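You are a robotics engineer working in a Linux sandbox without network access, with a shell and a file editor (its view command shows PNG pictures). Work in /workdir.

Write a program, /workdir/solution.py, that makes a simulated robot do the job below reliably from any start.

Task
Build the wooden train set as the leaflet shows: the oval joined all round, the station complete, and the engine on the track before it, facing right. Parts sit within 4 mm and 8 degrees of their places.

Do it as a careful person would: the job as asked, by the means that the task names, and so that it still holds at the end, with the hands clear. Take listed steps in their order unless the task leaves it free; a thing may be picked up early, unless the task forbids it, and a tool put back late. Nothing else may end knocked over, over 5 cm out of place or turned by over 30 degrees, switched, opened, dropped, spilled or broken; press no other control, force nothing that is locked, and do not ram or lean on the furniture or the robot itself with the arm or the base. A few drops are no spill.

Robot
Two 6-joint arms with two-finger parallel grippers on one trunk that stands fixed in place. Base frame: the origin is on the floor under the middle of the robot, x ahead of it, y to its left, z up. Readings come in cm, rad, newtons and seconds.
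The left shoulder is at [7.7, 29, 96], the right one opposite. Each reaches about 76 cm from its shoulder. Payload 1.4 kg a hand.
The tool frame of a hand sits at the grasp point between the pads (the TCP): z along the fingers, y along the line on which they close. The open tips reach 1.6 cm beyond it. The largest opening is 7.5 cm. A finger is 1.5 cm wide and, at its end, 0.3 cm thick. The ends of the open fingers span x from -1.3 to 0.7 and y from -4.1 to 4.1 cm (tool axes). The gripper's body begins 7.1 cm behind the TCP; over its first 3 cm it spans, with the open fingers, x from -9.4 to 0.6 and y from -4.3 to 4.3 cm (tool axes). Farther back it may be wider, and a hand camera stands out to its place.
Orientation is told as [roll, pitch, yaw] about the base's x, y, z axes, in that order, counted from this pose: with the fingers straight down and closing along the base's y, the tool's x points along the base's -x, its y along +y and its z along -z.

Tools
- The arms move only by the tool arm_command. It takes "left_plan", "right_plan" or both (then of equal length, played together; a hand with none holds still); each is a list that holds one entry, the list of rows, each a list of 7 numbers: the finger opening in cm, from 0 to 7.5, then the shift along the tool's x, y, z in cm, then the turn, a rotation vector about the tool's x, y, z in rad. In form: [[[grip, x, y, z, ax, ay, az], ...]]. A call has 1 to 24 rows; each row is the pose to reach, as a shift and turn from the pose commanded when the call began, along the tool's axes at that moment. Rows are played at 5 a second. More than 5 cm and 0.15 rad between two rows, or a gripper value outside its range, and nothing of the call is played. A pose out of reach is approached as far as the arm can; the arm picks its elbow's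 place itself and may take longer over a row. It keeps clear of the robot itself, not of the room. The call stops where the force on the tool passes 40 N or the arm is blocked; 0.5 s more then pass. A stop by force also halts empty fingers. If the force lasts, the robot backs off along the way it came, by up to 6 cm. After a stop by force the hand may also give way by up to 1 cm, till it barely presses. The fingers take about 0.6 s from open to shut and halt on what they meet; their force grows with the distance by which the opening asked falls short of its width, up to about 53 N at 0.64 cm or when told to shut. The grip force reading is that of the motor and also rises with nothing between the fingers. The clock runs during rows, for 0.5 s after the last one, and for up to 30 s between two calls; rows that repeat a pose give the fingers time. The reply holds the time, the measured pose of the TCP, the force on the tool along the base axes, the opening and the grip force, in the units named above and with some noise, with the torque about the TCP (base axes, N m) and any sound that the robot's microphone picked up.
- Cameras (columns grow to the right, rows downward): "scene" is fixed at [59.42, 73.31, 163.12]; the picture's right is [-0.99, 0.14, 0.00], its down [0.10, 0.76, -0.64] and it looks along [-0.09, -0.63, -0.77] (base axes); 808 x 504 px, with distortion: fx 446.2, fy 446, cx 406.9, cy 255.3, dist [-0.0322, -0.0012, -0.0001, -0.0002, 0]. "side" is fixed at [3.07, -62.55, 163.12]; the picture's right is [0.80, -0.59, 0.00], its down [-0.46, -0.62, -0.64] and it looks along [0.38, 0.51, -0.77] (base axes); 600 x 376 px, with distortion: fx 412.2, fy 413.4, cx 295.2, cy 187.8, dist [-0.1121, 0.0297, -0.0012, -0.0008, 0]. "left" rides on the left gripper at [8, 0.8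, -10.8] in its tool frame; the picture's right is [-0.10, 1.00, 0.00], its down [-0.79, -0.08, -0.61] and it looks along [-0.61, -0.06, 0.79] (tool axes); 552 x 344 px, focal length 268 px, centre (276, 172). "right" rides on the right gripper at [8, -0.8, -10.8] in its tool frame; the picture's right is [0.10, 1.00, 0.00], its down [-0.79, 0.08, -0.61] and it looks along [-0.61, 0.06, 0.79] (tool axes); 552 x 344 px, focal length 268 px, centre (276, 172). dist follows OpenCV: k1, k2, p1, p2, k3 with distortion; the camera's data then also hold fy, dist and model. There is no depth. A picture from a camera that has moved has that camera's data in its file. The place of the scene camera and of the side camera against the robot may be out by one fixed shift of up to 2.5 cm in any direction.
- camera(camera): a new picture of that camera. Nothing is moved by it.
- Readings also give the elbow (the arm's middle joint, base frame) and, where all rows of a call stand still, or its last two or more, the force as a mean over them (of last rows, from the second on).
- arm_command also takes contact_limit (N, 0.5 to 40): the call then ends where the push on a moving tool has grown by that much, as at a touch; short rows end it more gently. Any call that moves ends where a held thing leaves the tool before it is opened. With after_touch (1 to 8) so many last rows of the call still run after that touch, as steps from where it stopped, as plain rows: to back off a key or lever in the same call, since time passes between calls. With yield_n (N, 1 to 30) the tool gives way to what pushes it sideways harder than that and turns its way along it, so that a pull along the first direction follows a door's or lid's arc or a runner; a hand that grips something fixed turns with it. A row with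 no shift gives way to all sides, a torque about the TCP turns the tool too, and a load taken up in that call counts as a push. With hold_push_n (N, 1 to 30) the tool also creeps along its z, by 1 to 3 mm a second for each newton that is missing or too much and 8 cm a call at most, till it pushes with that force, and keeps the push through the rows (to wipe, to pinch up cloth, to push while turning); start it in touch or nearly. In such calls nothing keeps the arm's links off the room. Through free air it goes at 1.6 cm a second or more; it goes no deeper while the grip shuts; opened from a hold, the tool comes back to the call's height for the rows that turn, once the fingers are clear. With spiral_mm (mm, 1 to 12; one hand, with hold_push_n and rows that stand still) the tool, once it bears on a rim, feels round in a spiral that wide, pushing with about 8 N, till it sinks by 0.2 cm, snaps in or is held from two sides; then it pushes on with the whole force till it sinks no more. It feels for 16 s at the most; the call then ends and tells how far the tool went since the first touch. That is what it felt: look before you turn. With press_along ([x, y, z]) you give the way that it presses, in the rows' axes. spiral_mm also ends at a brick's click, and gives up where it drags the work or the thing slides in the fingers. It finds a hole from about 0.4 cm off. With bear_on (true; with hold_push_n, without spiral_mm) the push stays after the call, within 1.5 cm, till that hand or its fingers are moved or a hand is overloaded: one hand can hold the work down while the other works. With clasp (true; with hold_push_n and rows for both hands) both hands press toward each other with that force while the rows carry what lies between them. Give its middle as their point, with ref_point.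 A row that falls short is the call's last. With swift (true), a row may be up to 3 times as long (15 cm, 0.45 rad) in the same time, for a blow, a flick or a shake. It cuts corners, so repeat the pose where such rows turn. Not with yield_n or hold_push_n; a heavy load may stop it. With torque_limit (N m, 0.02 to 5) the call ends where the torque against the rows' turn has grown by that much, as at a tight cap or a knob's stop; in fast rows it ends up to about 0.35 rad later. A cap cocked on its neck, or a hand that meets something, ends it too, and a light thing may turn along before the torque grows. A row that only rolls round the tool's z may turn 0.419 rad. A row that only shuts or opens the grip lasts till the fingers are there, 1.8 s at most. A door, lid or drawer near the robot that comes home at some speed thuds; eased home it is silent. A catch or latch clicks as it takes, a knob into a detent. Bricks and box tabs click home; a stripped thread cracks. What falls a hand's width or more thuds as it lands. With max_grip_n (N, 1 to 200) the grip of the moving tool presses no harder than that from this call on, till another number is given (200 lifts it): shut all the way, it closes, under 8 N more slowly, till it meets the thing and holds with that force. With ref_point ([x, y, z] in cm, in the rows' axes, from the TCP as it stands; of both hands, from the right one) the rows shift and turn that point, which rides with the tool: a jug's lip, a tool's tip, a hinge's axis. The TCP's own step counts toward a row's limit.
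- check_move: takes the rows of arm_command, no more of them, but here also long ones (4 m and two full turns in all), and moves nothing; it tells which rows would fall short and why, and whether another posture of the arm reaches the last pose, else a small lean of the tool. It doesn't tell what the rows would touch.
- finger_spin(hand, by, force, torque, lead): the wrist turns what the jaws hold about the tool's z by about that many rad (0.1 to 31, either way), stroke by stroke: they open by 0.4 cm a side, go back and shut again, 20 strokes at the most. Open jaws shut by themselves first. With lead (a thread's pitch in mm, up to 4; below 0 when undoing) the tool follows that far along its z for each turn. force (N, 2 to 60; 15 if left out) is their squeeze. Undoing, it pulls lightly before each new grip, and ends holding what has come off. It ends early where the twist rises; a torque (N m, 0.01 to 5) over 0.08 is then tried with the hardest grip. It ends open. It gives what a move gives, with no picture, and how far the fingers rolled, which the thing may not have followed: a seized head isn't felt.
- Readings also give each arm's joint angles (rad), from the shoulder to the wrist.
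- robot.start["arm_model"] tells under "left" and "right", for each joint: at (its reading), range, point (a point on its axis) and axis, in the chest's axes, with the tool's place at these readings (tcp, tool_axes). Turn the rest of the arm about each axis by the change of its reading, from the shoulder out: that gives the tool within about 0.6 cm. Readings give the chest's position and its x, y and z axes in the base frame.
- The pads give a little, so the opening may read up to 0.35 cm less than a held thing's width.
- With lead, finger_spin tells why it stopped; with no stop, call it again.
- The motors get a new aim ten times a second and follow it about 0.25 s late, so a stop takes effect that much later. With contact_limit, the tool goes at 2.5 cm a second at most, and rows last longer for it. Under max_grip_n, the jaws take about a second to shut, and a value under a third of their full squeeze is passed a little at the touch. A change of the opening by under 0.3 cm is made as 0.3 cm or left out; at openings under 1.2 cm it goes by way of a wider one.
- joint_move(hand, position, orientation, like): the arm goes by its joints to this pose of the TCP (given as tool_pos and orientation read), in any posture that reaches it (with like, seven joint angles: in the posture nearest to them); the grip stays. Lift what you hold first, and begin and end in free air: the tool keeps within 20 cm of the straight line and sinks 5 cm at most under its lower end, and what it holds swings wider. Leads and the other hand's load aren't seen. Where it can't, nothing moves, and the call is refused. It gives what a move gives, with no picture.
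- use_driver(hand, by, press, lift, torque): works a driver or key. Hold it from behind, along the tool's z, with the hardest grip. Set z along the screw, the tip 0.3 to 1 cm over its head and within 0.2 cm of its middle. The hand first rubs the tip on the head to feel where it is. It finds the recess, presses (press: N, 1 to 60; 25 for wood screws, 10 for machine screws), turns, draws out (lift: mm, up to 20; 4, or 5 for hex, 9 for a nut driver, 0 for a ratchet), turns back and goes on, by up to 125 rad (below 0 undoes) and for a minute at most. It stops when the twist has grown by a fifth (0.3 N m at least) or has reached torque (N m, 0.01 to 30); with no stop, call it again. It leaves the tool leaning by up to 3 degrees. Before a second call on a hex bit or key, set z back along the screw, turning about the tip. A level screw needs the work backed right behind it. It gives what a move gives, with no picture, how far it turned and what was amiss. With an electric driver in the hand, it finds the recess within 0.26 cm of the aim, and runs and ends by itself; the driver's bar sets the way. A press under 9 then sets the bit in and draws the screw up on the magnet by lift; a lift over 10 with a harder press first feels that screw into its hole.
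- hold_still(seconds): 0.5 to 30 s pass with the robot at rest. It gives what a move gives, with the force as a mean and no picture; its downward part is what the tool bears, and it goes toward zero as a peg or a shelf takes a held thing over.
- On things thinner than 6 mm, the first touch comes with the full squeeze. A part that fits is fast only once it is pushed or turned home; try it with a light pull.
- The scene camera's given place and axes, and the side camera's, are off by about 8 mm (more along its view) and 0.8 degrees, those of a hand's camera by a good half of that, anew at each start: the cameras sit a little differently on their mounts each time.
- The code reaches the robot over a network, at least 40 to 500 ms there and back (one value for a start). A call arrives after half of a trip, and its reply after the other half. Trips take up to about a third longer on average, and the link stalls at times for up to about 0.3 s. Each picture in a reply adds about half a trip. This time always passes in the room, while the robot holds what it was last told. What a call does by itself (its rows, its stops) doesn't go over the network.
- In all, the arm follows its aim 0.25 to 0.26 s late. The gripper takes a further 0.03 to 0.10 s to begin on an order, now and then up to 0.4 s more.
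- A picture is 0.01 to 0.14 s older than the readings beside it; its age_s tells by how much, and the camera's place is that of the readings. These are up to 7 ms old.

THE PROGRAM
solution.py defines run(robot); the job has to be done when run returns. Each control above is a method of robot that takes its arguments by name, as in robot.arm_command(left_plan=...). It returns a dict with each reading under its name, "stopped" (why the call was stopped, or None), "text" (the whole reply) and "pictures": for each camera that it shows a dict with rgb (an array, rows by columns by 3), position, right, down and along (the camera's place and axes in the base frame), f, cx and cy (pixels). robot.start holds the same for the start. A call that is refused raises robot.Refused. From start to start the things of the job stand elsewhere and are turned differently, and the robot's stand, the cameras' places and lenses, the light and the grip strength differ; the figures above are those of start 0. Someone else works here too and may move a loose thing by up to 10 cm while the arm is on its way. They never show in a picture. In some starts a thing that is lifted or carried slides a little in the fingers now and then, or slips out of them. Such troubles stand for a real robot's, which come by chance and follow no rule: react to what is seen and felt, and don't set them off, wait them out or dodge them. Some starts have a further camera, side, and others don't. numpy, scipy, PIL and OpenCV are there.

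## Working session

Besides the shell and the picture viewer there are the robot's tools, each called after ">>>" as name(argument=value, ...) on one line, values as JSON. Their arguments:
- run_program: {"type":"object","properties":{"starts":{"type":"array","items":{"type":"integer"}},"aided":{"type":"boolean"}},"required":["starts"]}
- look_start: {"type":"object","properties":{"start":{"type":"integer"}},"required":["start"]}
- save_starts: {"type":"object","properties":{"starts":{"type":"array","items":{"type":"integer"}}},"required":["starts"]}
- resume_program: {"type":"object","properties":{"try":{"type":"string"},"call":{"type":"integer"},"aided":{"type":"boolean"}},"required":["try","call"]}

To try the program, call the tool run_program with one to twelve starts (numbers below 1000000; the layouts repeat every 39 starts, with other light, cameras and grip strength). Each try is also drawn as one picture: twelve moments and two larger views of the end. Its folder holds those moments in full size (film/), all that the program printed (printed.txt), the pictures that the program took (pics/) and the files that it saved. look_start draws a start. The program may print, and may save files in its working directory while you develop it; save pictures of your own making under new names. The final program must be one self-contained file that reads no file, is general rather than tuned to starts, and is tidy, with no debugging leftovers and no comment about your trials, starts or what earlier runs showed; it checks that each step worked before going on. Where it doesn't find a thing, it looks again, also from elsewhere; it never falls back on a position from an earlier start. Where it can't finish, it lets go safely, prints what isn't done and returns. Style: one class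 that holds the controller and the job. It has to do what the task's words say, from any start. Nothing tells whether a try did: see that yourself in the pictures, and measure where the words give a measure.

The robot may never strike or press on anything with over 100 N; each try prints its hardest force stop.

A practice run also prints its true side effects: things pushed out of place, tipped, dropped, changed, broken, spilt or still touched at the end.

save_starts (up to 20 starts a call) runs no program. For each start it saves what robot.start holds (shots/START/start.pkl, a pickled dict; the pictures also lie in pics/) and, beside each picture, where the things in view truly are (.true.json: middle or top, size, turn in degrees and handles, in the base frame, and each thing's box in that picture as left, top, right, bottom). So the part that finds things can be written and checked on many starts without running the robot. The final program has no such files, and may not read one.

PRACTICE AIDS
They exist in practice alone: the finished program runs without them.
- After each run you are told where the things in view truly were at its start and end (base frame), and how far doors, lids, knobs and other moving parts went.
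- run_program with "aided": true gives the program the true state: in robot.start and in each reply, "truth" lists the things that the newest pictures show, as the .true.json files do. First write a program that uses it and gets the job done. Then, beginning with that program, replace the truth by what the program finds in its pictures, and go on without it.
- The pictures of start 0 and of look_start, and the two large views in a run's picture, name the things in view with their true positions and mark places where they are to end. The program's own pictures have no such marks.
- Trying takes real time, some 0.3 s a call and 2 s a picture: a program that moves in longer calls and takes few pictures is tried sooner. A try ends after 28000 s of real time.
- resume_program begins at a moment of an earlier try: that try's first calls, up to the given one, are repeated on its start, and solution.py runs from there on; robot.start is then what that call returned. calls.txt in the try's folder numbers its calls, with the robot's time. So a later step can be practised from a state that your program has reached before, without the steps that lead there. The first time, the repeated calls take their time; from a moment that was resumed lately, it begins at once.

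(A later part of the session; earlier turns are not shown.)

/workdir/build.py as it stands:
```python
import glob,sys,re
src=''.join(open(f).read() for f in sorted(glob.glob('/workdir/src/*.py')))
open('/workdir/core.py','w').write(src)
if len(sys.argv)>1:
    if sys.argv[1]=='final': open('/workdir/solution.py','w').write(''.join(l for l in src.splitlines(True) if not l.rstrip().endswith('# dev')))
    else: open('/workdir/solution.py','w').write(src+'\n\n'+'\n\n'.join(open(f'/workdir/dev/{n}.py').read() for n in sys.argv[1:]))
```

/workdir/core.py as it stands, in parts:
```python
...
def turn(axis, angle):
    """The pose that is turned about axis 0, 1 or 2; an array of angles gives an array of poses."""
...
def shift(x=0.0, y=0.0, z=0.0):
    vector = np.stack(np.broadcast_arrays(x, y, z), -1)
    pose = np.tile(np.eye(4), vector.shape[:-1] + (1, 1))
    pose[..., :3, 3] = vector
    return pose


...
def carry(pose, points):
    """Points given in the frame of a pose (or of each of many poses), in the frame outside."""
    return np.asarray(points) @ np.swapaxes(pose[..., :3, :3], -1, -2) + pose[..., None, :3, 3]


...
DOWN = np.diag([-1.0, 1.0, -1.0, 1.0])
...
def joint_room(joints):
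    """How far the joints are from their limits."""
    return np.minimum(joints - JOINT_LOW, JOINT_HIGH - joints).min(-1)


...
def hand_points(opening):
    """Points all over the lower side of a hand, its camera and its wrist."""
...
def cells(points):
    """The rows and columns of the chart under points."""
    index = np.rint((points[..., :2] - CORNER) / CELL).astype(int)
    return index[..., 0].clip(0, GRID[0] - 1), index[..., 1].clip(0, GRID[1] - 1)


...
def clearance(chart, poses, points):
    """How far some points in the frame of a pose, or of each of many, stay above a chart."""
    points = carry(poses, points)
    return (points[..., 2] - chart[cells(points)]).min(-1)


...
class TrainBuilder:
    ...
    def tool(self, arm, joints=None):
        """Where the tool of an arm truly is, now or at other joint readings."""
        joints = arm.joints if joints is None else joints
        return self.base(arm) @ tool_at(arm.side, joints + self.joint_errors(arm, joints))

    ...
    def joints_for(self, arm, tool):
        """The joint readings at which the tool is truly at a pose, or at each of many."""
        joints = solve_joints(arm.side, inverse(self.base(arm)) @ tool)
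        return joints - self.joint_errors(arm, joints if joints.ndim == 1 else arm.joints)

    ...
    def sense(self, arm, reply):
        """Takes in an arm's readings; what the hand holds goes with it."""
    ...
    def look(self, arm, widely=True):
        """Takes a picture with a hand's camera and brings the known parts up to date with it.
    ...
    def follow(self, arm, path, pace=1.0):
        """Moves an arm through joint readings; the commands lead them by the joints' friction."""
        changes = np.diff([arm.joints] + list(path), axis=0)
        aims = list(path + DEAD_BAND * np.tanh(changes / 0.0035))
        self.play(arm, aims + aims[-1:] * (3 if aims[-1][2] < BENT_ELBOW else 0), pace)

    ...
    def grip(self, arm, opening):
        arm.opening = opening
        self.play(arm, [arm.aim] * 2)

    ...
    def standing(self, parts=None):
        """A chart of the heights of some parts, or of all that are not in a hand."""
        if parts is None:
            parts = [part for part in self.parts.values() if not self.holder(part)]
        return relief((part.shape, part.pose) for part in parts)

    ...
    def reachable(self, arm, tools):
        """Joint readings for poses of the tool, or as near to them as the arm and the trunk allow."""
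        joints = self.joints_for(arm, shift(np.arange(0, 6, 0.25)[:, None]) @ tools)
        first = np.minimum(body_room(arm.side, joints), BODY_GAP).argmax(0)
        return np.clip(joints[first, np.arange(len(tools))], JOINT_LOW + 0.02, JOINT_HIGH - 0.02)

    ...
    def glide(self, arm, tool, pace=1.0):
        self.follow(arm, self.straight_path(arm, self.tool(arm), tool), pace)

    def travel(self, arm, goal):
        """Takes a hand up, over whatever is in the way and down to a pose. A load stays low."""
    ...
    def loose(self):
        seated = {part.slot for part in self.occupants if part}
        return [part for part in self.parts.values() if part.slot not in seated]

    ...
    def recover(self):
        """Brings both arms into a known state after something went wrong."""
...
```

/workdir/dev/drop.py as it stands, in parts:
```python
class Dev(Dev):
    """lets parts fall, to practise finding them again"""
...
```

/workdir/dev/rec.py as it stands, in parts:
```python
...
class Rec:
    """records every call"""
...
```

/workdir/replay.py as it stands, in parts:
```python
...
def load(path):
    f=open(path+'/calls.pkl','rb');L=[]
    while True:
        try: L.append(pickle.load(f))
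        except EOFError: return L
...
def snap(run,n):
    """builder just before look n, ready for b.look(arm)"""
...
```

```bash
cd /workdir && cat > t35.py <<'E'
from replay import *
b,arm,pic=snap('030_start44',464);L=load('runs/030_start44')
for n in (463,465,467):
    b.sense(arm,L[n-405][2]);T=b.tool(arm);P=carry(T,hand_points(1.4));ch=b.standing()
    c=P[:,2]-ch[cells(P)];i=np.argsort(c)[:4]
    print(n,T[:3,3],'z',T[:3,2],'x',T[:3,0]);print(c[i],hand_points(1.4)[i],P[i])
E
python3 t35.py; ls runs/030_start44/film
```

```text
463 [ 41.931 -20.74    7.439] z [ 0.38  -0.757 -0.533] x [ 0.217 -0.487  0.846]
[2.073 2.096 2.115 2.135] [[-9.6    4.3   -7.6  ]
 [-9.6    3.344 -7.6  ]
 [-9.6    2.389 -7.6  ]
 [-9.6    1.433 -7.6  ]] [[ 33.096 -12.195   3.275]
 [ 33.956 -11.778   3.295]
 [ 34.815 -11.361   3.314]
 [ 35.674 -10.943   3.334]]
465 [ 42.082 -20.667   6.403] z [ 0.38  -0.759 -0.528] x [ 0.221 -0.479  0.849]
[0.997 1.013 1.027 1.04 ] [[-9.6    4.3   -7.6  ]
 [-9.6    3.344 -7.6  ]
 [-9.6    2.389 -7.6  ]
 [-9.6    1.433 -7.6  ]] [[ 33.206 -12.184   2.198]
 [ 34.064 -11.764   2.212]
 [ 34.923 -11.344   2.226]
 [ 35.781 -10.923   2.239]]
467 [ 42.157 -20.639   6.51 ] z [ 0.381 -0.762 -0.523] x [ 0.22  -0.475  0.852]
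[1.043 1.059 1.071 1.084] [[-9.6    4.3   -7.6  ]
 [-9.6    3.344 -7.6  ]
 [-9.6    2.389 -7.6  ]
 [-9.6    1.433 -7.6  ]] [[ 33.287 -12.181   2.245]
 [ 34.145 -11.76    2.258]
 [ 35.003 -11.34    2.27 ]
 [ 35.861 -10.919   2.283]]
00_401s.png
01_446s.png
02_473s.png
03_524s.png
04_553s.png
05_613s.png
06_646s.png
07_720s.png
08_760s.png
09_847s.png
10_895s.png
11_963s.png
```

```bash
cd /workdir && cat > dev/exp.py <<'E'
def run(robot):
    b=Dev(Rec(robot));b.load('/workdir/runs/029_start44/S0405.pkl');b.say=lambda *a:None
    arm=b.arms[0];b.grip(arm,1.4)
    print([(p.kind,p.pose[:2,3].round()) for p in b.loose()])
    for name,x,y,yaw,tilt in (('body',42,36,-1.57,-58),('body',42,36,-1.57,-70),('body',40,42,0,-50),('cam',52,42,0,62),('cam',56,42,0,74)):
        R=turn(2,yaw)@turn(1,-np.radians(tilt))@DOWN
        if name=='body' and yaw: R=turn(2,1.57)@turn(1,-np.radians(tilt))@DOWN;y=33
        low=carry(R,hand_points(1.4))[:,2].min()
        T=shift(x,y,-low)@R
        print(name,tilt,'room',joint_room(b.joints_for(arm,T)),'parts',clearance(b.standing(),T,hand_points(1.4)))
        try:
            b.travel(arm,shift(z=2.5)@T);b.look(arm);out=[]
            for h in np.arange(2.0,-2.6,-.5):
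                b.follow(arm,b.reachable(arm,np.array([shift(z=h)@T])),.3)
                got=carry(b.tool(arm),hand_points(1.4))[:,2].min();out.append((round(float(h),1),round(float(got),2),b.robot.last['left_wrist_force'][2]))
                if got-h>.7: break
            print(out);b.glide(arm,shift(z=6)@T)
        except RuntimeError as e: print(e);b.recover()
E
python3 build.py rec log exp
```

```text
(no output)
```

>>> resume_program(try="029_start44", call=405)

```text
start 44: the program crashed; ended at 543 s after 24 calls; force stops 1, the hardest at 52 N; side effects: none; picture: runs/031_start44/film.png
truly, at the start (base frame, cm): toy station middle [27.8, 3.3, 74.9], turned -84.0 degrees; curved track middle [46.6, -9.3, 74.6], turned -11.0 degrees; curved track middle [35.6, -20.5, 74.6], turned 94.0 degrees; curved track middle [28.7, -22.7, 74.6], turned -92.0 degrees; curved track middle [18.1, -22.6, 74.6], turned -98.0 degrees; straight track middle [21.2, -33.0, 74.6], turned -8.0 degrees; curved track middle [51.3, 28.9, 74.6], turned -14.0 degrees; curved track middle [39.3, 38.0, 74.6], turned -85.0 degrees; curved track middle [24.4, 20.2, 74.6], turned 147.0 degrees; curved track middle [23.8, 40.6, 74.6], turned 169.0 degrees; toy engine middle [19.9, 49.4, 76.6], turned 17.0 degrees; roof post middle [61.4, -32.8, 77.0], turned 86.0 degrees; roof post middle [36.8, -30.2, 77.0], turned -65.0 degrees; toy signal middle [54.5, -15.8, 77.5], turned -85.0 degrees; toy tree middle [30.9, 29.2, 77.3], turned 59.0 degrees; toy tree middle [53.2, -20.5, 77.3], turned -100.0 degrees
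truly, at the end (base frame, cm): toy station middle [30.7, 4.4, 74.9], turned -89.0 degrees; curved track middle [40.3, -11.6, 74.6], turned 23.0 degrees; curved track middle [27.2, -7.1, 74.6], turned -67.0 degrees; curved track middle [32.8, -12.0, 74.6], turned -22.0 degrees; curved track middle [26.6, 15.0, 74.6], turned -112.0 degrees; straight track middle [46.0, 5.4, 74.6], turned 91.0 degrees; curved track middle [31.6, 20.5, 74.6], turned -157.0 degrees; curved track middle [45.4, -6.0, 74.6], turned 68.0 degrees; curved track middle [44.7, 15.9, 74.6], turned 113.0 degrees; curved track middle [39.2, 20.9, 74.6], turned 158.0 degrees; toy engine middle [25.9, 4.3, 77.5], turned -90.0 degrees; roof post middle [61.4, -32.8, 77.0], turned 86.0 degrees; roof post middle [36.8, -30.2, 77.0], turned -65.0 degrees; toy signal middle [54.5, -15.8, 77.5], turned -85.0 degrees; toy tree middle [30.9, 29.2, 77.3], turned 59.0 degrees; toy tree middle [53.2, -20.5, 77.3], turned -100.0 degrees
, ('tree', array([ 54., -20.])), ('roof', array([34., 50.])), ('signal', array([ 55., -15.])), ('post', array([ 37., -30.])), ('post', array([ 62., -32.]))]
body -58 room 0.24655698949186022 parts 0.0
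[(2.0, 1.88, -0.8), (1.5, 1.39, 0.6), (1.0, 0.98, 0.7), (0.5, 0.98, 3.9), (0.0, 0.96, 3.4)]
body -70 room -0.07100764612234789 parts 0.0
[(2.0, 0.54, 2.3), (1.5, 0.48, 2.9), (1.0, 0.48, 5.8), (0.5, 0.47, 6.3), (0.0, 0.39, 9.4), (-0.5, 0.42, 5.0)]
body -50 room -0.47357673601095307 parts 0.0
the left arm was stopped: None
Traceback (most recent call last):
  File "solution.py", line 2099, in run
    b.follow(arm,b.reachable(arm,np.array([shift(z=h)@T])),.3)
    ~~~~~~~~^^^^^^^^^^^^^^^^^^^^^^^^^^^^^^^^^^^^^^^^^^^^^^^^^^
  File "solution.py", line 1253, in follow
    self.play(arm, aims + aims[-1:] * (3 if aims[-1][2] < BENT_ELBOW else 0), pace)
    ~~~~~~~~~^^^^^^^^^^^^^^^^^^^^^^^^^^^^^^^^^^^^^^^^^^^^^^^^^^^^^^^^^^^^^^^^^^^^^^
  File "solution.py", line 1247, in play
    raise RuntimeError(f"the {arm.name} arm was stopped: {reply['stopped']}")
RuntimeError: the left arm was stopped: None

During handling of the above exception, another exception occurred:

Traceback (most recent call last):
  File "solution.py", line 2103, in run
    except RuntimeError as e: print(e);b.recover()
                                       ~~~~~~~~~^^
  File "solution.py", line 1972, in recover
    self.glide(arm, shift(z=2.0 if arm.held else max(2, 10 - tips)) @ self.tool(arm))
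    ~~~~~~~~~~^^^^^^^^^^^^^^^^^^^^^^^^^^^^^^^^^^^^^^^^^^^^^^^^^^^^^^^^^^^^^^^^^^^^^^^
  File "solution.py", line 1509, in glide
    self.follow(arm, self.straight_path(arm, self.tool(arm), tool), pace)
    ~~~~~~~~~~~^^^^^^^^^^^^^^^^^^^^^^^^^^^^^^^^^^^^^^^^^^^^^^^^^^^^^^^^^^
  File "solution.py", line 1253, in follow
    self.play(arm, aims + aims[-1:] * (3 if aims[-1][2] < BENT_ELBOW else 0), pace)
    ~~~~~~~~~^^^^^^^^^^^^^^^^^^^^^^^^^^^^^^^^^^^^^^^^^^^^^^^^^^^^^^^^^^^^^^^^^^^^^^
  File "solution.py", line 1247, in play
    raise RuntimeError(f"the {arm.name} arm was stopped: {reply['stopped']}")
RuntimeError: the left arm was stopped: stopped in row 2 (left hand): the force on the tool passed its limit at 52 N (the readings are from after the stop); the commanded pose is now the measured one
```

```bash
cd /workdir && ls && wc -l src/* && cat build.py && cat ed.py && cat resume.txt && ls runs | tail -20
```

```text
D.npy
__pycache__
an1.py
an10.py
an2.py
an3.py
an4.py
an5.py
an6.py
an7.py
an8.py
an9.py
build.py
cl.py
col.py
core.py
dev
dims.py
dv.py
ed.py
fing.pkl
kin.py
kin2.py
lc.py
lg.sh
lv.py
mont.py
obs.pkl
obs.py
p1.py
pics
rect.py
replay.py
resume.txt
runs
shape.py
shots
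side.py
solution.py
src
src_v1
src_v2
src_v3
start0
t1.py
t10.py
t11.py
t12.py
t13.py
t14.py
t15.py
t16.py
t17.py
t18.py
t19.py
t2.py
t20.py
t21.py
t22.py
t23.py
t24.py
t25.py
t26.py
t27.py
t28.py
t29.py
t3.py
t30.py
t31.py
t32.py
t33.py
t34.py
t35.py
t4.py
t5.py
t6.py
t7.py
t8.py
t9.py
tr.py
tr.sh
v
    90 src/10_head.py
   109 src/20_arm.py
   248 src/30_models.py
   342 src/40_vision.py
    66 src/45_leaflet.py
   455 src/50_class.py
   721 src/60_work.py
  2031 total
import glob,sys,re
src=''.join(open(f).read() for f in sorted(glob.glob('/workdir/src/*.py')))
open('/workdir/core.py','w').write(src)
if len(sys.argv)>1:
    if sys.argv[1]=='final': open('/workdir/solution.py','w').write(''.join(l for l in src.splitlines(True) if not l.rstrip().endswith('# dev')))
    else: open('/workdir/solution.py','w').write(src+'\n\n'+'\n\n'.join(open(f'/workdir/dev/{n}.py').read() for n in sys.argv[1:]))
class F:
    def __init__(s,n):
        import glob;s.p=glob.glob('/workdir/src/'+n+'*')[0];s.s=open(s.p).read()
    def rep(s,a,b):
        assert s.s.count(a)==1,(s.s.count(a),a);s.s=s.s.replace(a,b);open(s.p,'w').write(s.s);return s
    def between(s,a,b,new):
        """replace from the start of a up to the start of b"""
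        assert s.s.count(a)==1,(s.s.count(a),a);i=s.s.index(a);j=s.s.index(b,i+1) if b else len(s.s);s.s=s.s[:i]+new+s.s[j:];open(s.p,'w').write(s.s);return s
/workdir/runs/029_start44/S0405.pkl
023_start3
023_start4
024_start0
024_start1
024_start2
024_start3
024_start4
024_start9
025_start4
026_start5
027_start40
027_start43
027_start44
027_start61
027_start65
027_start75
028_start40
029_start44
030_start44
031_start44
```

```bash
cd /workdir && cat src/10_head* src/20_arm*
```

```text
"""Builds the wooden train set as its leaflet shows it.

The hand cameras fit models of the parts to the edges in their pictures. One Kalman filter holds
the places of all parts together with the errors of both arms and camera mounts, so every picture
also calibrates the robot. Each part is steered into its seat by sight and checked afterwards.

Lengths are in cm, angles in rad. The world frame is the base frame with z = 0 on the table top.
Poses are 4 x 4 matrices. A twist is a turn about the origin of a pose and a shift, in world axes.
"""
from collections import Counter
from itertools import product
from types import SimpleNamespace as Record

import cv2
import numpy as np
from scipy.linalg import block_diag
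from scipy.spatial import ConvexHull
from scipy.spatial.transform import Rotation

PI = np.pi


# ------------------------------------------------------------------------------------------ poses

def turn(axis, angle):
    """The pose that is turned about axis 0, 1 or 2; an array of angles gives an array of poses."""
    angle = np.asarray(angle, float)
    i, j = (axis + 1) % 3, (axis + 2) % 3
    pose = np.tile(np.eye(4), angle.shape + (1, 1))
    pose[..., i, i] = pose[..., j, j] = np.cos(angle)
    pose[..., j, i] = np.sin(angle)
    pose[..., i, j] = -np.sin(angle)
    return pose


def shift(x=0.0, y=0.0, z=0.0):
    vector = np.stack(np.broadcast_arrays(x, y, z), -1)
    pose = np.tile(np.eye(4), vector.shape[:-1] + (1, 1))
    pose[..., :3, 3] = vector
    return pose


def flat(x, y, yaw):
    return shift(x, y) @ turn(2, yaw)


def yaw_of(pose):
    return np.arctan2(pose[..., 1, 0], pose[..., 0, 0])


def wrap(angle, period=2 * PI):
    return (angle + period / 2) % period - period / 2


def inverse(pose):
    return np.linalg.inv(pose)


def carry(pose, points):
    """Points given in the frame of a pose (or of each of many poses), in the frame outside."""
    return np.asarray(points) @ np.swapaxes(pose[..., :3, :3], -1, -2) + pose[..., None, :3, 3]


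def nudge(pose, twist):
    moved = pose.copy()
    moved[:3, :3] = Rotation.from_rotvec(twist[:3]).as_matrix() @ pose[:3, :3]
    moved[:3, 3] += twist[3:]
    return moved


def twist_to(goal, pose):
    spin = Rotation.from_matrix(goal[:3, :3] @ pose[:3, :3].T).as_rotvec()
    return np.r_[spin, goal[:3, 3] - pose[:3, 3]]


def twists_about(axes, pivots, origin):
    """The twists at an origin (as columns) of unit turns about axes through pivots."""
    return np.vstack([axes.T, np.cross(axes, origin - pivots).T])


def frame_twists(pose, origin):
    """The twists at an origin of unit turns about and shifts along the axes of a pose."""
    axes = pose[:3, :3]
    return np.hstack([twists_about(axes.T, pose[:3, 3], origin), np.vstack([0 * axes, axes])])


def variances(*sigmas):
    return np.diag(np.hstack(sigmas) ** 2)


# ------------------------------------------------------------------------------------------- arms

TABLE_HEIGHT = 74.0
SIDES = {"left": 1, "right": -1}
DOWN = np.diag([-1.0, 1.0, -1.0, 1.0])
SHOULDER = np.array([6.0, 30.0, 96.0 - TABLE_HEIGHT])
SHOULDER_OFFSET, UPPER_ARM, FOREARM, WRIST = 2.0, 26.4, (24.5, 6.0), 7.4
HAND = (4.4, 16.63)
JOINT_LOW = np.array([-2.4, -1.45, 0.42, -1.48, 0.15, -2.0])
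JOINT_HIGH = np.array([2.4, 1.95, 2.98, 1.48, 2.99, 2.0])
LINK_MASSES = np.array([1.5, 1.0, 0.45, 0.9])
DEAD_BAND = np.array([0.0027, 0.007, 0.0035, 0.0025, 0.0023, 0.0038])
JOINT_PLAY = np.array([0.0022, 0.0008, 0.0008, 0.0008, 0.0015, 0.0015])
OFFSET_DRIFT, BENT_ELBOW = 0.0006, 0.95
TIP, FULL_OPENING = 1.6, 7.5

# The robot keeps its hands off its trunk, a slab between these corners, and off a ball at each
# shoulder. For that a hand counts as some balls: x, y, z and radius.
TRUNK, SHOULDER_RADIUS, BODY_GAP = ((-14.5, -41.5, 5.0), (14.5, 41.5, 11.4)), 4.0, 0.3
HAND_BALLS = np.array([(x, side * y, z, radius) for side in (-1, 1) for x, y, z, radius in (
    (-8.8, 4.6, -8.1, 3.5), (8.7, 0.6, -12.9, 2.8), (-2.2, 3.0, -5.8, 5.7), (-0.5, 3.7, -0.8, 3.3))])

# An arm's errors: offsets, sag per unit of load and present play of its joints; twists of its base
# and of its camera's mount.
OFFSETS, SAG, PLAY, BASE, MOUNT = (slice(6 * i, 6 * i + 6) for i in range(5))
ERROR_MEAN = np.r_[np.zeros(7), 0.0005, 0.0005, 0.01, 0.016, np.zeros(19)]
ERROR_SIGMA = np.r_[[0.025] * 6, 1e-6, 0.001, 0.0015, 0.006, 0.008, 1e-6, JOINT_PLAY,
                    0.012, 0.012, 0.005, 0.3, 0.3, 0.6, [0.007] * 3, 0.5, 0.5, 0.9]


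def links(side, joints):
    """The frames after each joint and that of the tool, for one set of joint angles or many."""
    q = np.moveaxis(np.asarray(joints, float), -1, 0)
    frames = [shift(*SHOULDER * [1, side, 1]) @ turn(2, -side * q[0])]
    for step in (shift(SHOULDER_OFFSET) @ turn(1, q[1]),
                 shift(z=UPPER_ARM) @ turn(1, q[2] - PI / 2),
                 shift(FOREARM[0], 0, FOREARM[1]) @ turn(1, q[3] - PI / 2),
                 shift(z=-WRIST) @ turn(0, side * (q[4] - PI / 2)),
                 turn(2, side * q[5]),
                 shift(-HAND[0], 0, -HAND[1]) @ DOWN):
        frames.append(frames[-1] @ step)
    return frames


def joint_axes(side, frames):
    """The axis of each joint and a point on it."""
    columns, signs = (2, 1, 1, 1, 0, 2), (-side, 1, 1, 1, side, side)
    axes = [sign * frame[:3, column] for frame, column, sign in zip(frames, columns, signs)]
    return np.array(axes), np.array([frame[:3, 3] for frame in frames[:6]])


def joint_loads(side, joints):
    """The torque of the arm's weight on each joint, in N m."""
    frames = links(side, joints)
    axes, pivots = joint_axes(side, frames)
    centres = np.array([pivots[1:3].mean(0), pivots[2:4].mean(0), pivots[4],
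                        pivots[4] + 8 * frames[6][:3, 2]])
    weights = np.outer(LINK_MASSES, [0, 0, -0.0981])
    beyond = [np.array([1, 2, 3, 5]) >= joint for joint in range(6)]
    return np.array([np.cross(centres[borne] - pivot, weights[borne]).sum(0) @ axis
                     for axis, pivot, borne in zip(axes, pivots, beyond)])


def solve_joints(side, tool):
    """The joint angles, elbow up, for a pose of the tool or many. Out of reach, the arm stretches
    toward it, with the elbow just beyond its limit."""
    wrist = carry(tool, [[-HAND[0], 0, -HAND[1]]])[..., 0, :] - SHOULDER * [1, side, 1]
    azimuth = np.arctan2(wrist[..., 1], wrist[..., 0])
    local = turn(2, -azimuth) @ tool @ DOWN
    pitch = np.arctan2(local[..., 0, 2], local[..., 2, 2])
    lean = -np.arcsin(np.clip(local[..., 1, 2], -1, 1))
    roll = np.arctan2(local[..., 1, 0], local[..., 1, 1])
    out = np.hypot(wrist[..., 0], wrist[..., 1]) - SHOULDER_OFFSET + WRIST * np.sin(pitch)
    up = wrist[..., 2] + WRIST * np.cos(pitch)
    forearm = np.hypot(*FOREARM)
    cosine = (out ** 2 + up ** 2 - UPPER_ARM ** 2 - forearm ** 2) / (2 * UPPER_ARM * forearm)
    bend = np.arccos(np.clip(cosine, -1, 0.985))
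    shoulder = np.arctan2(out, up) - np.arctan2(forearm * np.sin(bend),
                                                UPPER_ARM + forearm * np.cos(bend))
    elbow = bend + np.arctan2(FOREARM[1], FOREARM[0])
    return np.stack([-side * azimuth, shoulder, elbow, wrap(pitch - shoulder - elbow + PI),
                     PI / 2 + side * lean, side * roll], -1)


def tool_at(side, joints):
    return links(side, joints)[6]


def body_room(side, joints):
    """How far a hand is from the robot's own body."""
    frames = links(side, joints)
    centres = carry(frames[6], HAND_BALLS[:, :3])
    trunk = np.linalg.norm(centres - centres.clip(*TRUNK), axis=-1)
    shoulder = np.linalg.norm(centres - frames[1][..., None, :3, 3], axis=-1) - SHOULDER_RADIUS
    return (np.minimum(trunk, shoulder) - HAND_BALLS[:, 3]).min(-1)


def joint_room(joints):
    """How far the joints are from their limits."""
    return np.minimum(joints - JOINT_LOW, JOINT_HIGH - joints).min(-1)


def awkwardness(side, joints):
    """A cost for being near a joint's limit, the robot's body or full stretch."""
    room, body = joint_room(joints), body_room(side, joints)
    costs = 0.06 / np.minimum(room, body / 16).clip(0.025) + 2 * (BENT_ELBOW - joints[..., 2]).clip(0)
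    return np.where((room > 0.05) & (body > BODY_GAP), costs, np.inf)
```

```bash
cd /workdir && cat src/30_models* src/45_leaflet*
```

```text
# ------------------------------------------------------------------------------ shapes of the parts

WOOD, BLUE, RED, WHITE, YELLOW, BLACK, LEAF, BARK, CLOTH = range(9)
# For each paint: a mix of red, green and blue, and the least value that this has on the paint, in
# the open and in the shadow of a hand.
PAINT_MIX = np.array([[1, 0, 0], [0, 0, 1], [1, -1, 0], [0.5, -0.85, 0.5], [1, 0, -1],
                      [-0.2, -0.7, -0.1], [-1.7, 1.3, 0], [1.2, -1.2, 0]], np.float32)
PAINT_LEAST = np.array([[95, 90, 15, 0, 40, -125, 10, -12], [43, 40, 2, -2, 12, -125, -12, -12]])
# Mixes for brightness and for the two ways in which a colour can differ from that of the cloth.
TONES = np.array([[0.25, 0.5, 0.25], [1.5, -1.17, 0], [0, -1.02, 1.5]], np.float32)
CLOTH_COLOUR = np.array([90, 115, 78], np.float32)
SIGHT, HAND_SHADOW, SHADED_WOOD = 58.0, 21.0, 125

TRACK_TOP, TRACK_WIDTH, HALF_STRAIGHT, RADIUS, HALF_BEND = 1.2, 4.0, 7.2, 10.0, PI / 8
JOINT_CENTRE, PEG, NECK, SOCKET, SLOT, END_GAP = 1.15, 0.577, 0.32, 0.7, 0.42, 0.02
RAILS = ((-2.0, 1), (-1.6, -1), (-1.0, 1), (1.0, -1), (1.6, 1), (2.0, -1))
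PLATFORM_TOP, PLATFORM, LEDGE = 1.8, (9.2, 2.6, 11.6), 6.5
HOLE, HOLE_DEPTH, GROOVE, ROOF_SOCKET = 0.8, 1.3, 0.3, 0.8
POST_HOLES, TREE_HOLES, SIGNAL_HOLE = ((-3, 6), (3, 6)), ((-7.5, 10), (7.5, 10)), (7.5, 4)
RED_LAMP = np.array([0, -0.75, 6.15])
TILTS, ROUND = np.radians([0, 10, 20, -15, 32, -32, 44, -46, 50, 56, 62]), 12
SKEWS = (0.0, -0.3, 0.3, -0.5, 0.5, -0.65, 0.65)


def solid(paint, points):
    """A convex body: its corners and the planes that bound it."""
    hull = ConvexHull(points)
    return Record(paint=paint, points=hull.points[hull.vertices],
                  planes=np.unique(hull.equations.round(5), axis=0))


def block(paint, xs, ys, zs, bevel=0.0):
    corners = np.array(list(product(xs, ys, zs)), float)
    inward = bevel * np.sign(corners.mean(0) - corners)
    return solid(paint, np.vstack([corners + inward * (1 - axis) for axis in np.eye(3)]))


def lathe(paint, profile, pose=np.eye(4)):
    """A body of revolution about the z axis of a pose, from pairs of radius and height."""
    angles = np.arange(20) * PI / 10
    return solid(paint, carry(pose, [(1.008 * radius * np.cos(a), 1.008 * radius * np.sin(a), z)
                                     for radius, z in profile for a in angles]))


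def line(start, end):
    """Samples of an edge that has the face on its left: x, y and the outward normal."""
    start, span = np.array(start, float), np.subtract(end, start)
    length = np.linalg.norm(span)
    count = max(1, round(length / 0.22) - 1)
    points = start + np.outer(np.arange(1, count + 1) / (count + 1), span)
    return np.c_[points, np.tile([span[1] / length, -span[0] / length], (count, 1))]


def arc(centre, radius, first, last):
    angles = np.linspace(first, last, round(abs(last - first) * radius / 0.22) + 1)[1:-1]
    radial = np.c_[np.cos(angles), np.sin(angles)]
    return np.c_[centre + radius * radial, np.sign(last - first) * radial]


def lay(samples, pose, height, paint, worth=1):
    """Edge samples in the plane z = height of a pose: point and outward normal, both in space,
    the paint of their face, and their worth in telling whether a model fits."""
    return np.c_[carry(pose, np.c_[samples[:, :2], np.full(len(samples), height)]),
                 samples[:, 2:] @ pose[:3, :2].T, np.tile([paint, worth], (len(samples), 1))]


def along_track(kind, distance):
    """The pose on the centre line of a piece of track at a distance from its middle."""
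    if kind == "curve":
        return shift(y=RADIUS) @ turn(2, distance / RADIUS) @ shift(y=-RADIUS)
    return shift(distance)


def track_end(kind, sign):
    """The peg end (sign 1) or the socket end (sign -1) of a piece of track."""
    return along_track(kind, sign * (RADIUS * HALF_BEND if kind == "curve" else HALF_STRAIGHT))


def track_edges(kind):
    if kind == "curve":
        rails = [arc((0, RADIUS), RADIUS - y, -PI / 2 - way * HALF_BEND, -PI / 2 + way * HALF_BEND)
                 for y, way in RAILS]
    else:
        rails = [line((-way * HALF_STRAIGHT, y), (way * HALF_STRAIGHT, y)) for y, way in RAILS]
    edges = [lay(np.vstack(rails), np.eye(4), TRACK_TOP, WOOD)]
    for sign, radius, half in ((1, PEG, NECK), (-1, SOCKET, SLOT)):
        spans = ((-2, -1.6), (-1, -half), (half, 1), (1.6, 2))
        faces = [line(*[(-sign * END_GAP, y) for y in span[::sign]]) for span in spans]
        sides = [line(*[(x, side * half) for x in (0, 0.6)[::-side * sign]]) for side in (-1, 1)]
        head = arc((JOINT_CENTRE, 0), radius, -2.5 * sign, 2.5 * sign)
        edges += [lay(np.vstack(faces + sides), track_end(kind, sign), TRACK_TOP, WOOD),
                  lay(head, track_end(kind, sign), TRACK_TOP, WOOD, len(edges[0]) / 40)]
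    return np.vstack(edges)


def track_solids(kind):
    count = 3 if kind == "curve" else 1
    half = RADIUS * HALF_BEND if kind == "curve" else HALF_STRAIGHT
    section = list(product([0], (-2, 2), (0, TRACK_TOP)))
    cuts = carry(along_track(kind, np.linspace(-half, half, 2 * count + 1)), section)
    peg = carry(track_end(kind, 1), [(x, side * y, z) for x, y in ((0, NECK), (1.2, PEG), (1.7, 0.2))
                                     for side in (-1, 1) for z in (0, TRACK_TOP)])
    bodies = [cuts[2 * i:2 * i + 3].reshape(-1, 3) for i in range(count)]
    return [solid(WOOD, points) for points in bodies + [peg]]


def platform_edges():
    half, front, back = PLATFORM
    corners = [(LEDGE, 2), (LEDGE, front), (half, front), (half, back), (-half, back),
               (-half, front), (-LEDGE, front), (-LEDGE, 2)]
    rims = [arc(hole, HOLE, 2 * PI, 0) for hole in POST_HOLES + TREE_HOLES + (SIGNAL_HOLE,)]
    sides = [line(*pair) for pair in zip(corners, corners[1:])]
    return lay(np.vstack(rims + sides), np.eye(4), PLATFORM_TOP, BLUE)


def dowel(paint, height):
    return lathe(paint, ((0.65, 0), (0.75, 0.1), (0.75, height - 0.1), (0.65, height)))


def engine_solids():
    wheels = [lathe(BLACK, ((1.0, -0.2), (1.0, 0.2)), shift(x, y, 1.0) @ turn(0, PI / 2))
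              for x, y in product((-2.1, 2.1), (-1.3, 1.3))]
    boiler = ((1.0, -0.65), (1.15, -0.5), (1.15, 3.25), (1.0, 3.4))
    return wheels + [block(BLACK, (-3.6, 3.6), (-0.9, 0.9), (0.6, 2.1), 0.1),
                     block(RED, (-3.62, -0.87), (-1.4, 1.4), (2.1, 4.7), 0.19),
                     lathe(RED, boiler, shift(z=3.0) @ turn(1, PI / 2)),
                     lathe(BLACK, ((0.49, 4.1), (0.49, 5.22), (0.41, 5.3)), shift(2.3))]


def grasp(width, sites, sides, tilts=TILTS, skew=0.0, extra=0.0):
    """A way to hold a part: its grips, which are poses of the tool in the part's frame, and their
    costs. The fingertips stand at a site (a pose and its cost), come from one of so many sides,
    and tilt about the closing line. Fingers that come askew swing the part round as they close."""
    choices = list(product(sites, range(sides), tilts))
    grips = [site @ turn(2, 2 * PI * side / sides)
             @ shift(0.3 * np.sin(tilt), 0, 0.45 * abs(np.sin(tilt)))
             @ turn(1, -tilt) @ DOWN @ shift(0.1, 0, -TIP) for (site, _), side, tilt in choices]
    swings = [site @ turn(2, skew) @ inverse(site) for (site, _), _, _ in choices]
    costs = [extra + cost + 2.5 * abs(tilt) for (_, cost), _, tilt in choices]
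    return Record(width=width, opening=min(width + 1.4 + 3.5 * abs(skew), FULL_OPENING), skew=skew,
                  grips=np.array(grips), swings=np.array(swings), costs=np.array(costs),
                  sites=np.array([site[:3, 3] for site, _ in sites]))


def flat_grasps(width, sites, sides, tilts=TILTS, ends=()):
    """The plain grasp of a part with flat sides, and spare ones: askew, or at its very ends."""
    return [grasp(width, sites, sides, tilts)] + [
        grasp(width, [*sites, *ends], sides, tilts, skew, 1.5 + 2 * abs(skew)) for skew in SKEWS]


def bar_grasps(kind, width, distances, end):
    sites = [(along_track(kind, distance) @ shift(z=0.2), 0.15 * abs(distance))
             for distance in distances]
    ends = [(along_track(kind, distance) @ shift(z=0.2), 2.0) for distance in (-end, end)]
    return flat_grasps(width, sites, 2, TILTS[:9], ends)


def model(solids, key, grasps=(), count=1, folds=1, edges=None):
    """A kind of part: its bodies, the paint to look for, its grasps (the first being the one to
    seat it with), how many the set has, in how many turns it looks the same, and the edges of its
    top faces if these are to be fitted instead of its outline."""
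    points = np.vstack([body.points for body in solids])
    low, high = points.min(0), points.max(0)
    grid = [np.linspace(low[i], high[i], int((high - low)[i] / 1.3) + 2) for i in (0, 1)]
    return Record(solids=solids, key=key, grasps=grasps, count=count, folds=folds, edges=edges,
                  points=points, centre=(low + high) / 2, sole=np.array(list(product(*grid, [0.0]))))


MODELS = {
    "station": model(
        track_solids("straight")
        + [block(BLUE, (-PLATFORM[0], PLATFORM[0]), PLATFORM[1:], (0, PLATFORM_TOP)),
           block(BLUE, (-LEDGE, LEDGE), (2, PLATFORM[1]), (0, PLATFORM_TOP))],
        BLUE, [grasp(4.35, [(shift(0, 6, PLATFORM_TOP - 0.5) @ turn(2, PI / 2), 0)], 2, TILTS[:4])],
        edges=np.vstack([track_edges("straight"), platform_edges()])),
    "curve": model(track_solids("curve"), WOOD, bar_grasps("curve", 4.0, range(-2, 3), 3.0),
                   count=8, edges=track_edges("curve")),
    "straight": model(track_solids("straight"), WOOD,
                      bar_grasps("straight", 4.0, range(-4, 5, 2), 5.8), edges=track_edges("straight")),
    "engine": model(engine_solids(), RED, flat_grasps(2.8, [(shift(-2.2, 0, 2.9), 0)], 2)),
    "roof": model([solid(RED, [(x, side * y, z) for x, side in product((-4.8, 4.8), (-1, 1))
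                               for y, z in ((2.1, 0), (2.1, 1.2), (0, 2.6))])],
                  RED, bar_grasps("roof", 4.2, (-2, 0, 2), 3.4), folds=2),
    "signal": model([dowel(YELLOW, 4.1), block(BLACK, (-0.75, 0.75), (-0.75, 0.75), (4, 7), 0.13)],
                    YELLOW, flat_grasps(1.5, [(shift(z=4.8), 0)], 4)),
    "post": model([dowel(WHITE, 6.0)], WHITE, [grasp(1.5, [(shift(z=4.0), 0)], ROUND)], count=2,
                  folds=ROUND),
    "tree": model([dowel(BARK, 2.7),
                   lathe(LEAF, ((1.38, 2.6), (1.57, 2.83), (1.49, 4.08), (0.29, 6.6)))],
                  LEAF, [grasp(3.15, [(shift(z=2.2), 0)], ROUND)], count=2, folds=ROUND),
}


def toppled(kind, upright, width, places):
    """The model of a part that lies on its side, given the pose of its upright model then."""
    solids = [solid(body.paint, carry(upright, body.points)) for body in MODELS[kind].solids]
    sites = [(shift(x, 0, z), 0) for x, z in places]
    shape = model(solids, MODELS[kind].key, flat_grasps(width, sites, 2, TILTS[:9]))
    shape.upright = upright
    return shape


TOPPLED = {
    "signal": toppled("signal", shift(z=0.75) @ turn(1, PI / 2), 1.5, ((2.6, 0.2), (5.0, 0.2))),
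    "post": toppled("post", shift(z=0.75) @ turn(1, PI / 2), 1.5, ((2.6, 0.2), (4.4, 0.2))),
    "tree": toppled("tree", shift(z=1.75) @ turn(1, PI / 2 + 0.064), 3.15, ((2.9, 0.6),)),
}


# ------------------------------------------------------------------------------- shape of the hand

# Sections of a finger from its tip up: z in the tool's frame, x of its back edge, and how far its
# inner and outer faces lie beyond half the opening. All have the same front edge.
FINGER = np.array([(1.5, -0.46, 0, 0.27), (0.9, -1.07, 0, 0.46), (-0.9, -2.67, 0.06, 0.76),
                   (-2.6, -4.42, 0.22, 1.46), (-4.6, -6.2, 0.3, 2.31), (-5.6, -7.2, 0.3, 2.7)])
FINGER_FRONT, CAMERA = 0.52, (8.0, 0.0, -10.8)


def finger_corners(section, opening, side):
    z, back, inner, outer = section
    return [(x, side * (opening / 2 + y), z) for x, y in
            ((back, inner), (FINGER_FRONT, inner), (FINGER_FRONT, outer), (back, inner + 0.2))]


def finger_solids(opening):
    return [solid(BLACK, finger_corners(low, opening, side) + finger_corners(high, opening, side))
            for side in (-1, 1) for low, high in zip(FINGER, FINGER[1:])]


def palm_solid(opening):
    half = max(4.3, opening / 2 + 2.8)
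    return block(BLACK, (-9.4, 1.0), (-half, half), (-8.5, -6.2))


def hand_points(opening):
    """Points all over the lower side of a hand, its camera and its wrist."""
    heights = np.r_[np.arange(TIP, -1, -0.4), np.arange(-1.3, -5.6, -0.8)]
    sections = np.c_[heights, np.array([np.interp(-heights, -FINGER[:, 0], column)
                                        for column in FINGER.T[1:]]).T]
    corners = np.array([finger_corners(section, opening, side)
                        for section in sections for side in (-1, 1)])
    half = max(4.3, opening / 2 + 3.0)
    palm = [(x, y, min(-5.6, x + 2.0)) for x in np.linspace(-9.6, 1, 9)
            for y in np.linspace(-half, half, 10)]
    camera = CAMERA + np.array(list(product((-1.6, 0, 1.6), (-2.2, 0, 2.2), (-1.6, 1.6))))
    wrist = list(product((-10.5, 2), (-6, 6), (-13, -20, -28)))
    return np.vstack([corners[:, [0, 1, 2]].reshape(-1, 3), corners.mean(1), palm, camera, wrist])



# ------------------------------------------------------------------------------------ the leaflet

JOINT_SLACK, POST_TOP = 0.045, PLATFORM_TOP - HOLE_DEPTH + 6.0


def joined(kind, previous, pose):
    """The pose of a piece of track that goes straight on from the peg of another."""
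    return pose @ track_end(previous, 1) @ shift(JOINT_SLACK) @ inverse(track_end(kind, -1))


def leaflet():
    """The steps in their order. Each has a kind of part, its pose in the station's frame, and the
    height over that pose at which it enters its seat."""
    steps = [("station", np.eye(4), 0.0)]
    for kind in ["curve"] * 4 + ["straight"] + ["curve"] * 4:
        steps.append((kind, joined(kind, *steps[-1][:2]), TRACK_TOP))
    steps.append(("engine", shift(z=TRACK_TOP - GROOVE), GROOVE))
    holes = (SIGNAL_HOLE,) + TREE_HOLES + POST_HOLES
    for kind, hole in zip(("signal", "tree", "tree", "post", "post"), holes):
        steps.append((kind, shift(*hole, PLATFORM_TOP - HOLE_DEPTH), HOLE_DEPTH))
    steps.append(("roof", shift(0, POST_HOLES[0][1], POST_TOP - ROOF_SOCKET), ROOF_SOCKET))
    return [Record(index=index, kind=kind, shape=MODELS[kind], pose=pose, entry=entry,
                   track=kind in ("curve", "straight"))
            for index, (kind, pose, entry) in enumerate(steps)]


STEPS = leaflet()
OVAL = STEPS[:10]


def alike(shape, pose):
    """The poses in which a part looks the same as in a given one."""
    return pose @ turn(2, 2 * PI * np.arange(shape.folds) / shape.folds)


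def joint_centre(kind, sign):
    """The middle of the peg (sign 1) or the socket (sign -1) of a piece of track."""
    return track_end(kind, sign) @ shift(JOINT_CENTRE)


def laid_on(anchors, targets):
    """The motion on the table that lays two points as well as it can on two others."""
    (x, y), (u, v) = (points[1, :2] - points[0, :2] for points in (anchors, targets))
    return (flat(*targets.mean(0)[:2], np.arctan2(v, u) - np.arctan2(y, x))
            @ shift(*-anchors.mean(0)[:2]))


def nearest_alike(shape, goal, pose):
    """Of the poses that look like a goal, the one that is turned most like a pose."""
    if shape.folds == ROUND:
        return shift(*goal[:3, 3]) @ turn(2, yaw_of(pose))
    goals = alike(shape, goal)
    return goals[abs(wrap(yaw_of(goals) - yaw_of(pose))).argmin()]


def misfit(shape, pose, goal):
    """How far a part is from a goal: sideways, in height, in its turn and in its tilt."""
    goal = nearest_alike(shape, goal, pose)
    ends = np.outer((-1, 1), (0.3 * np.ptp(shape.points[:, 0]), 0, 0))
    gaps = carry(pose, ends) - carry(goal, ends)
    return Record(side=np.linalg.norm(gaps[:, :2], axis=1).max(), height=gaps[:, 2].max(),
                  middle=np.linalg.norm(gaps[:, :2].mean(0)),
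                  yaw=abs(wrap(yaw_of(pose) - yaw_of(goal))),
                  tilt=np.arccos(min(pose[2, 2], 1.0)))
```

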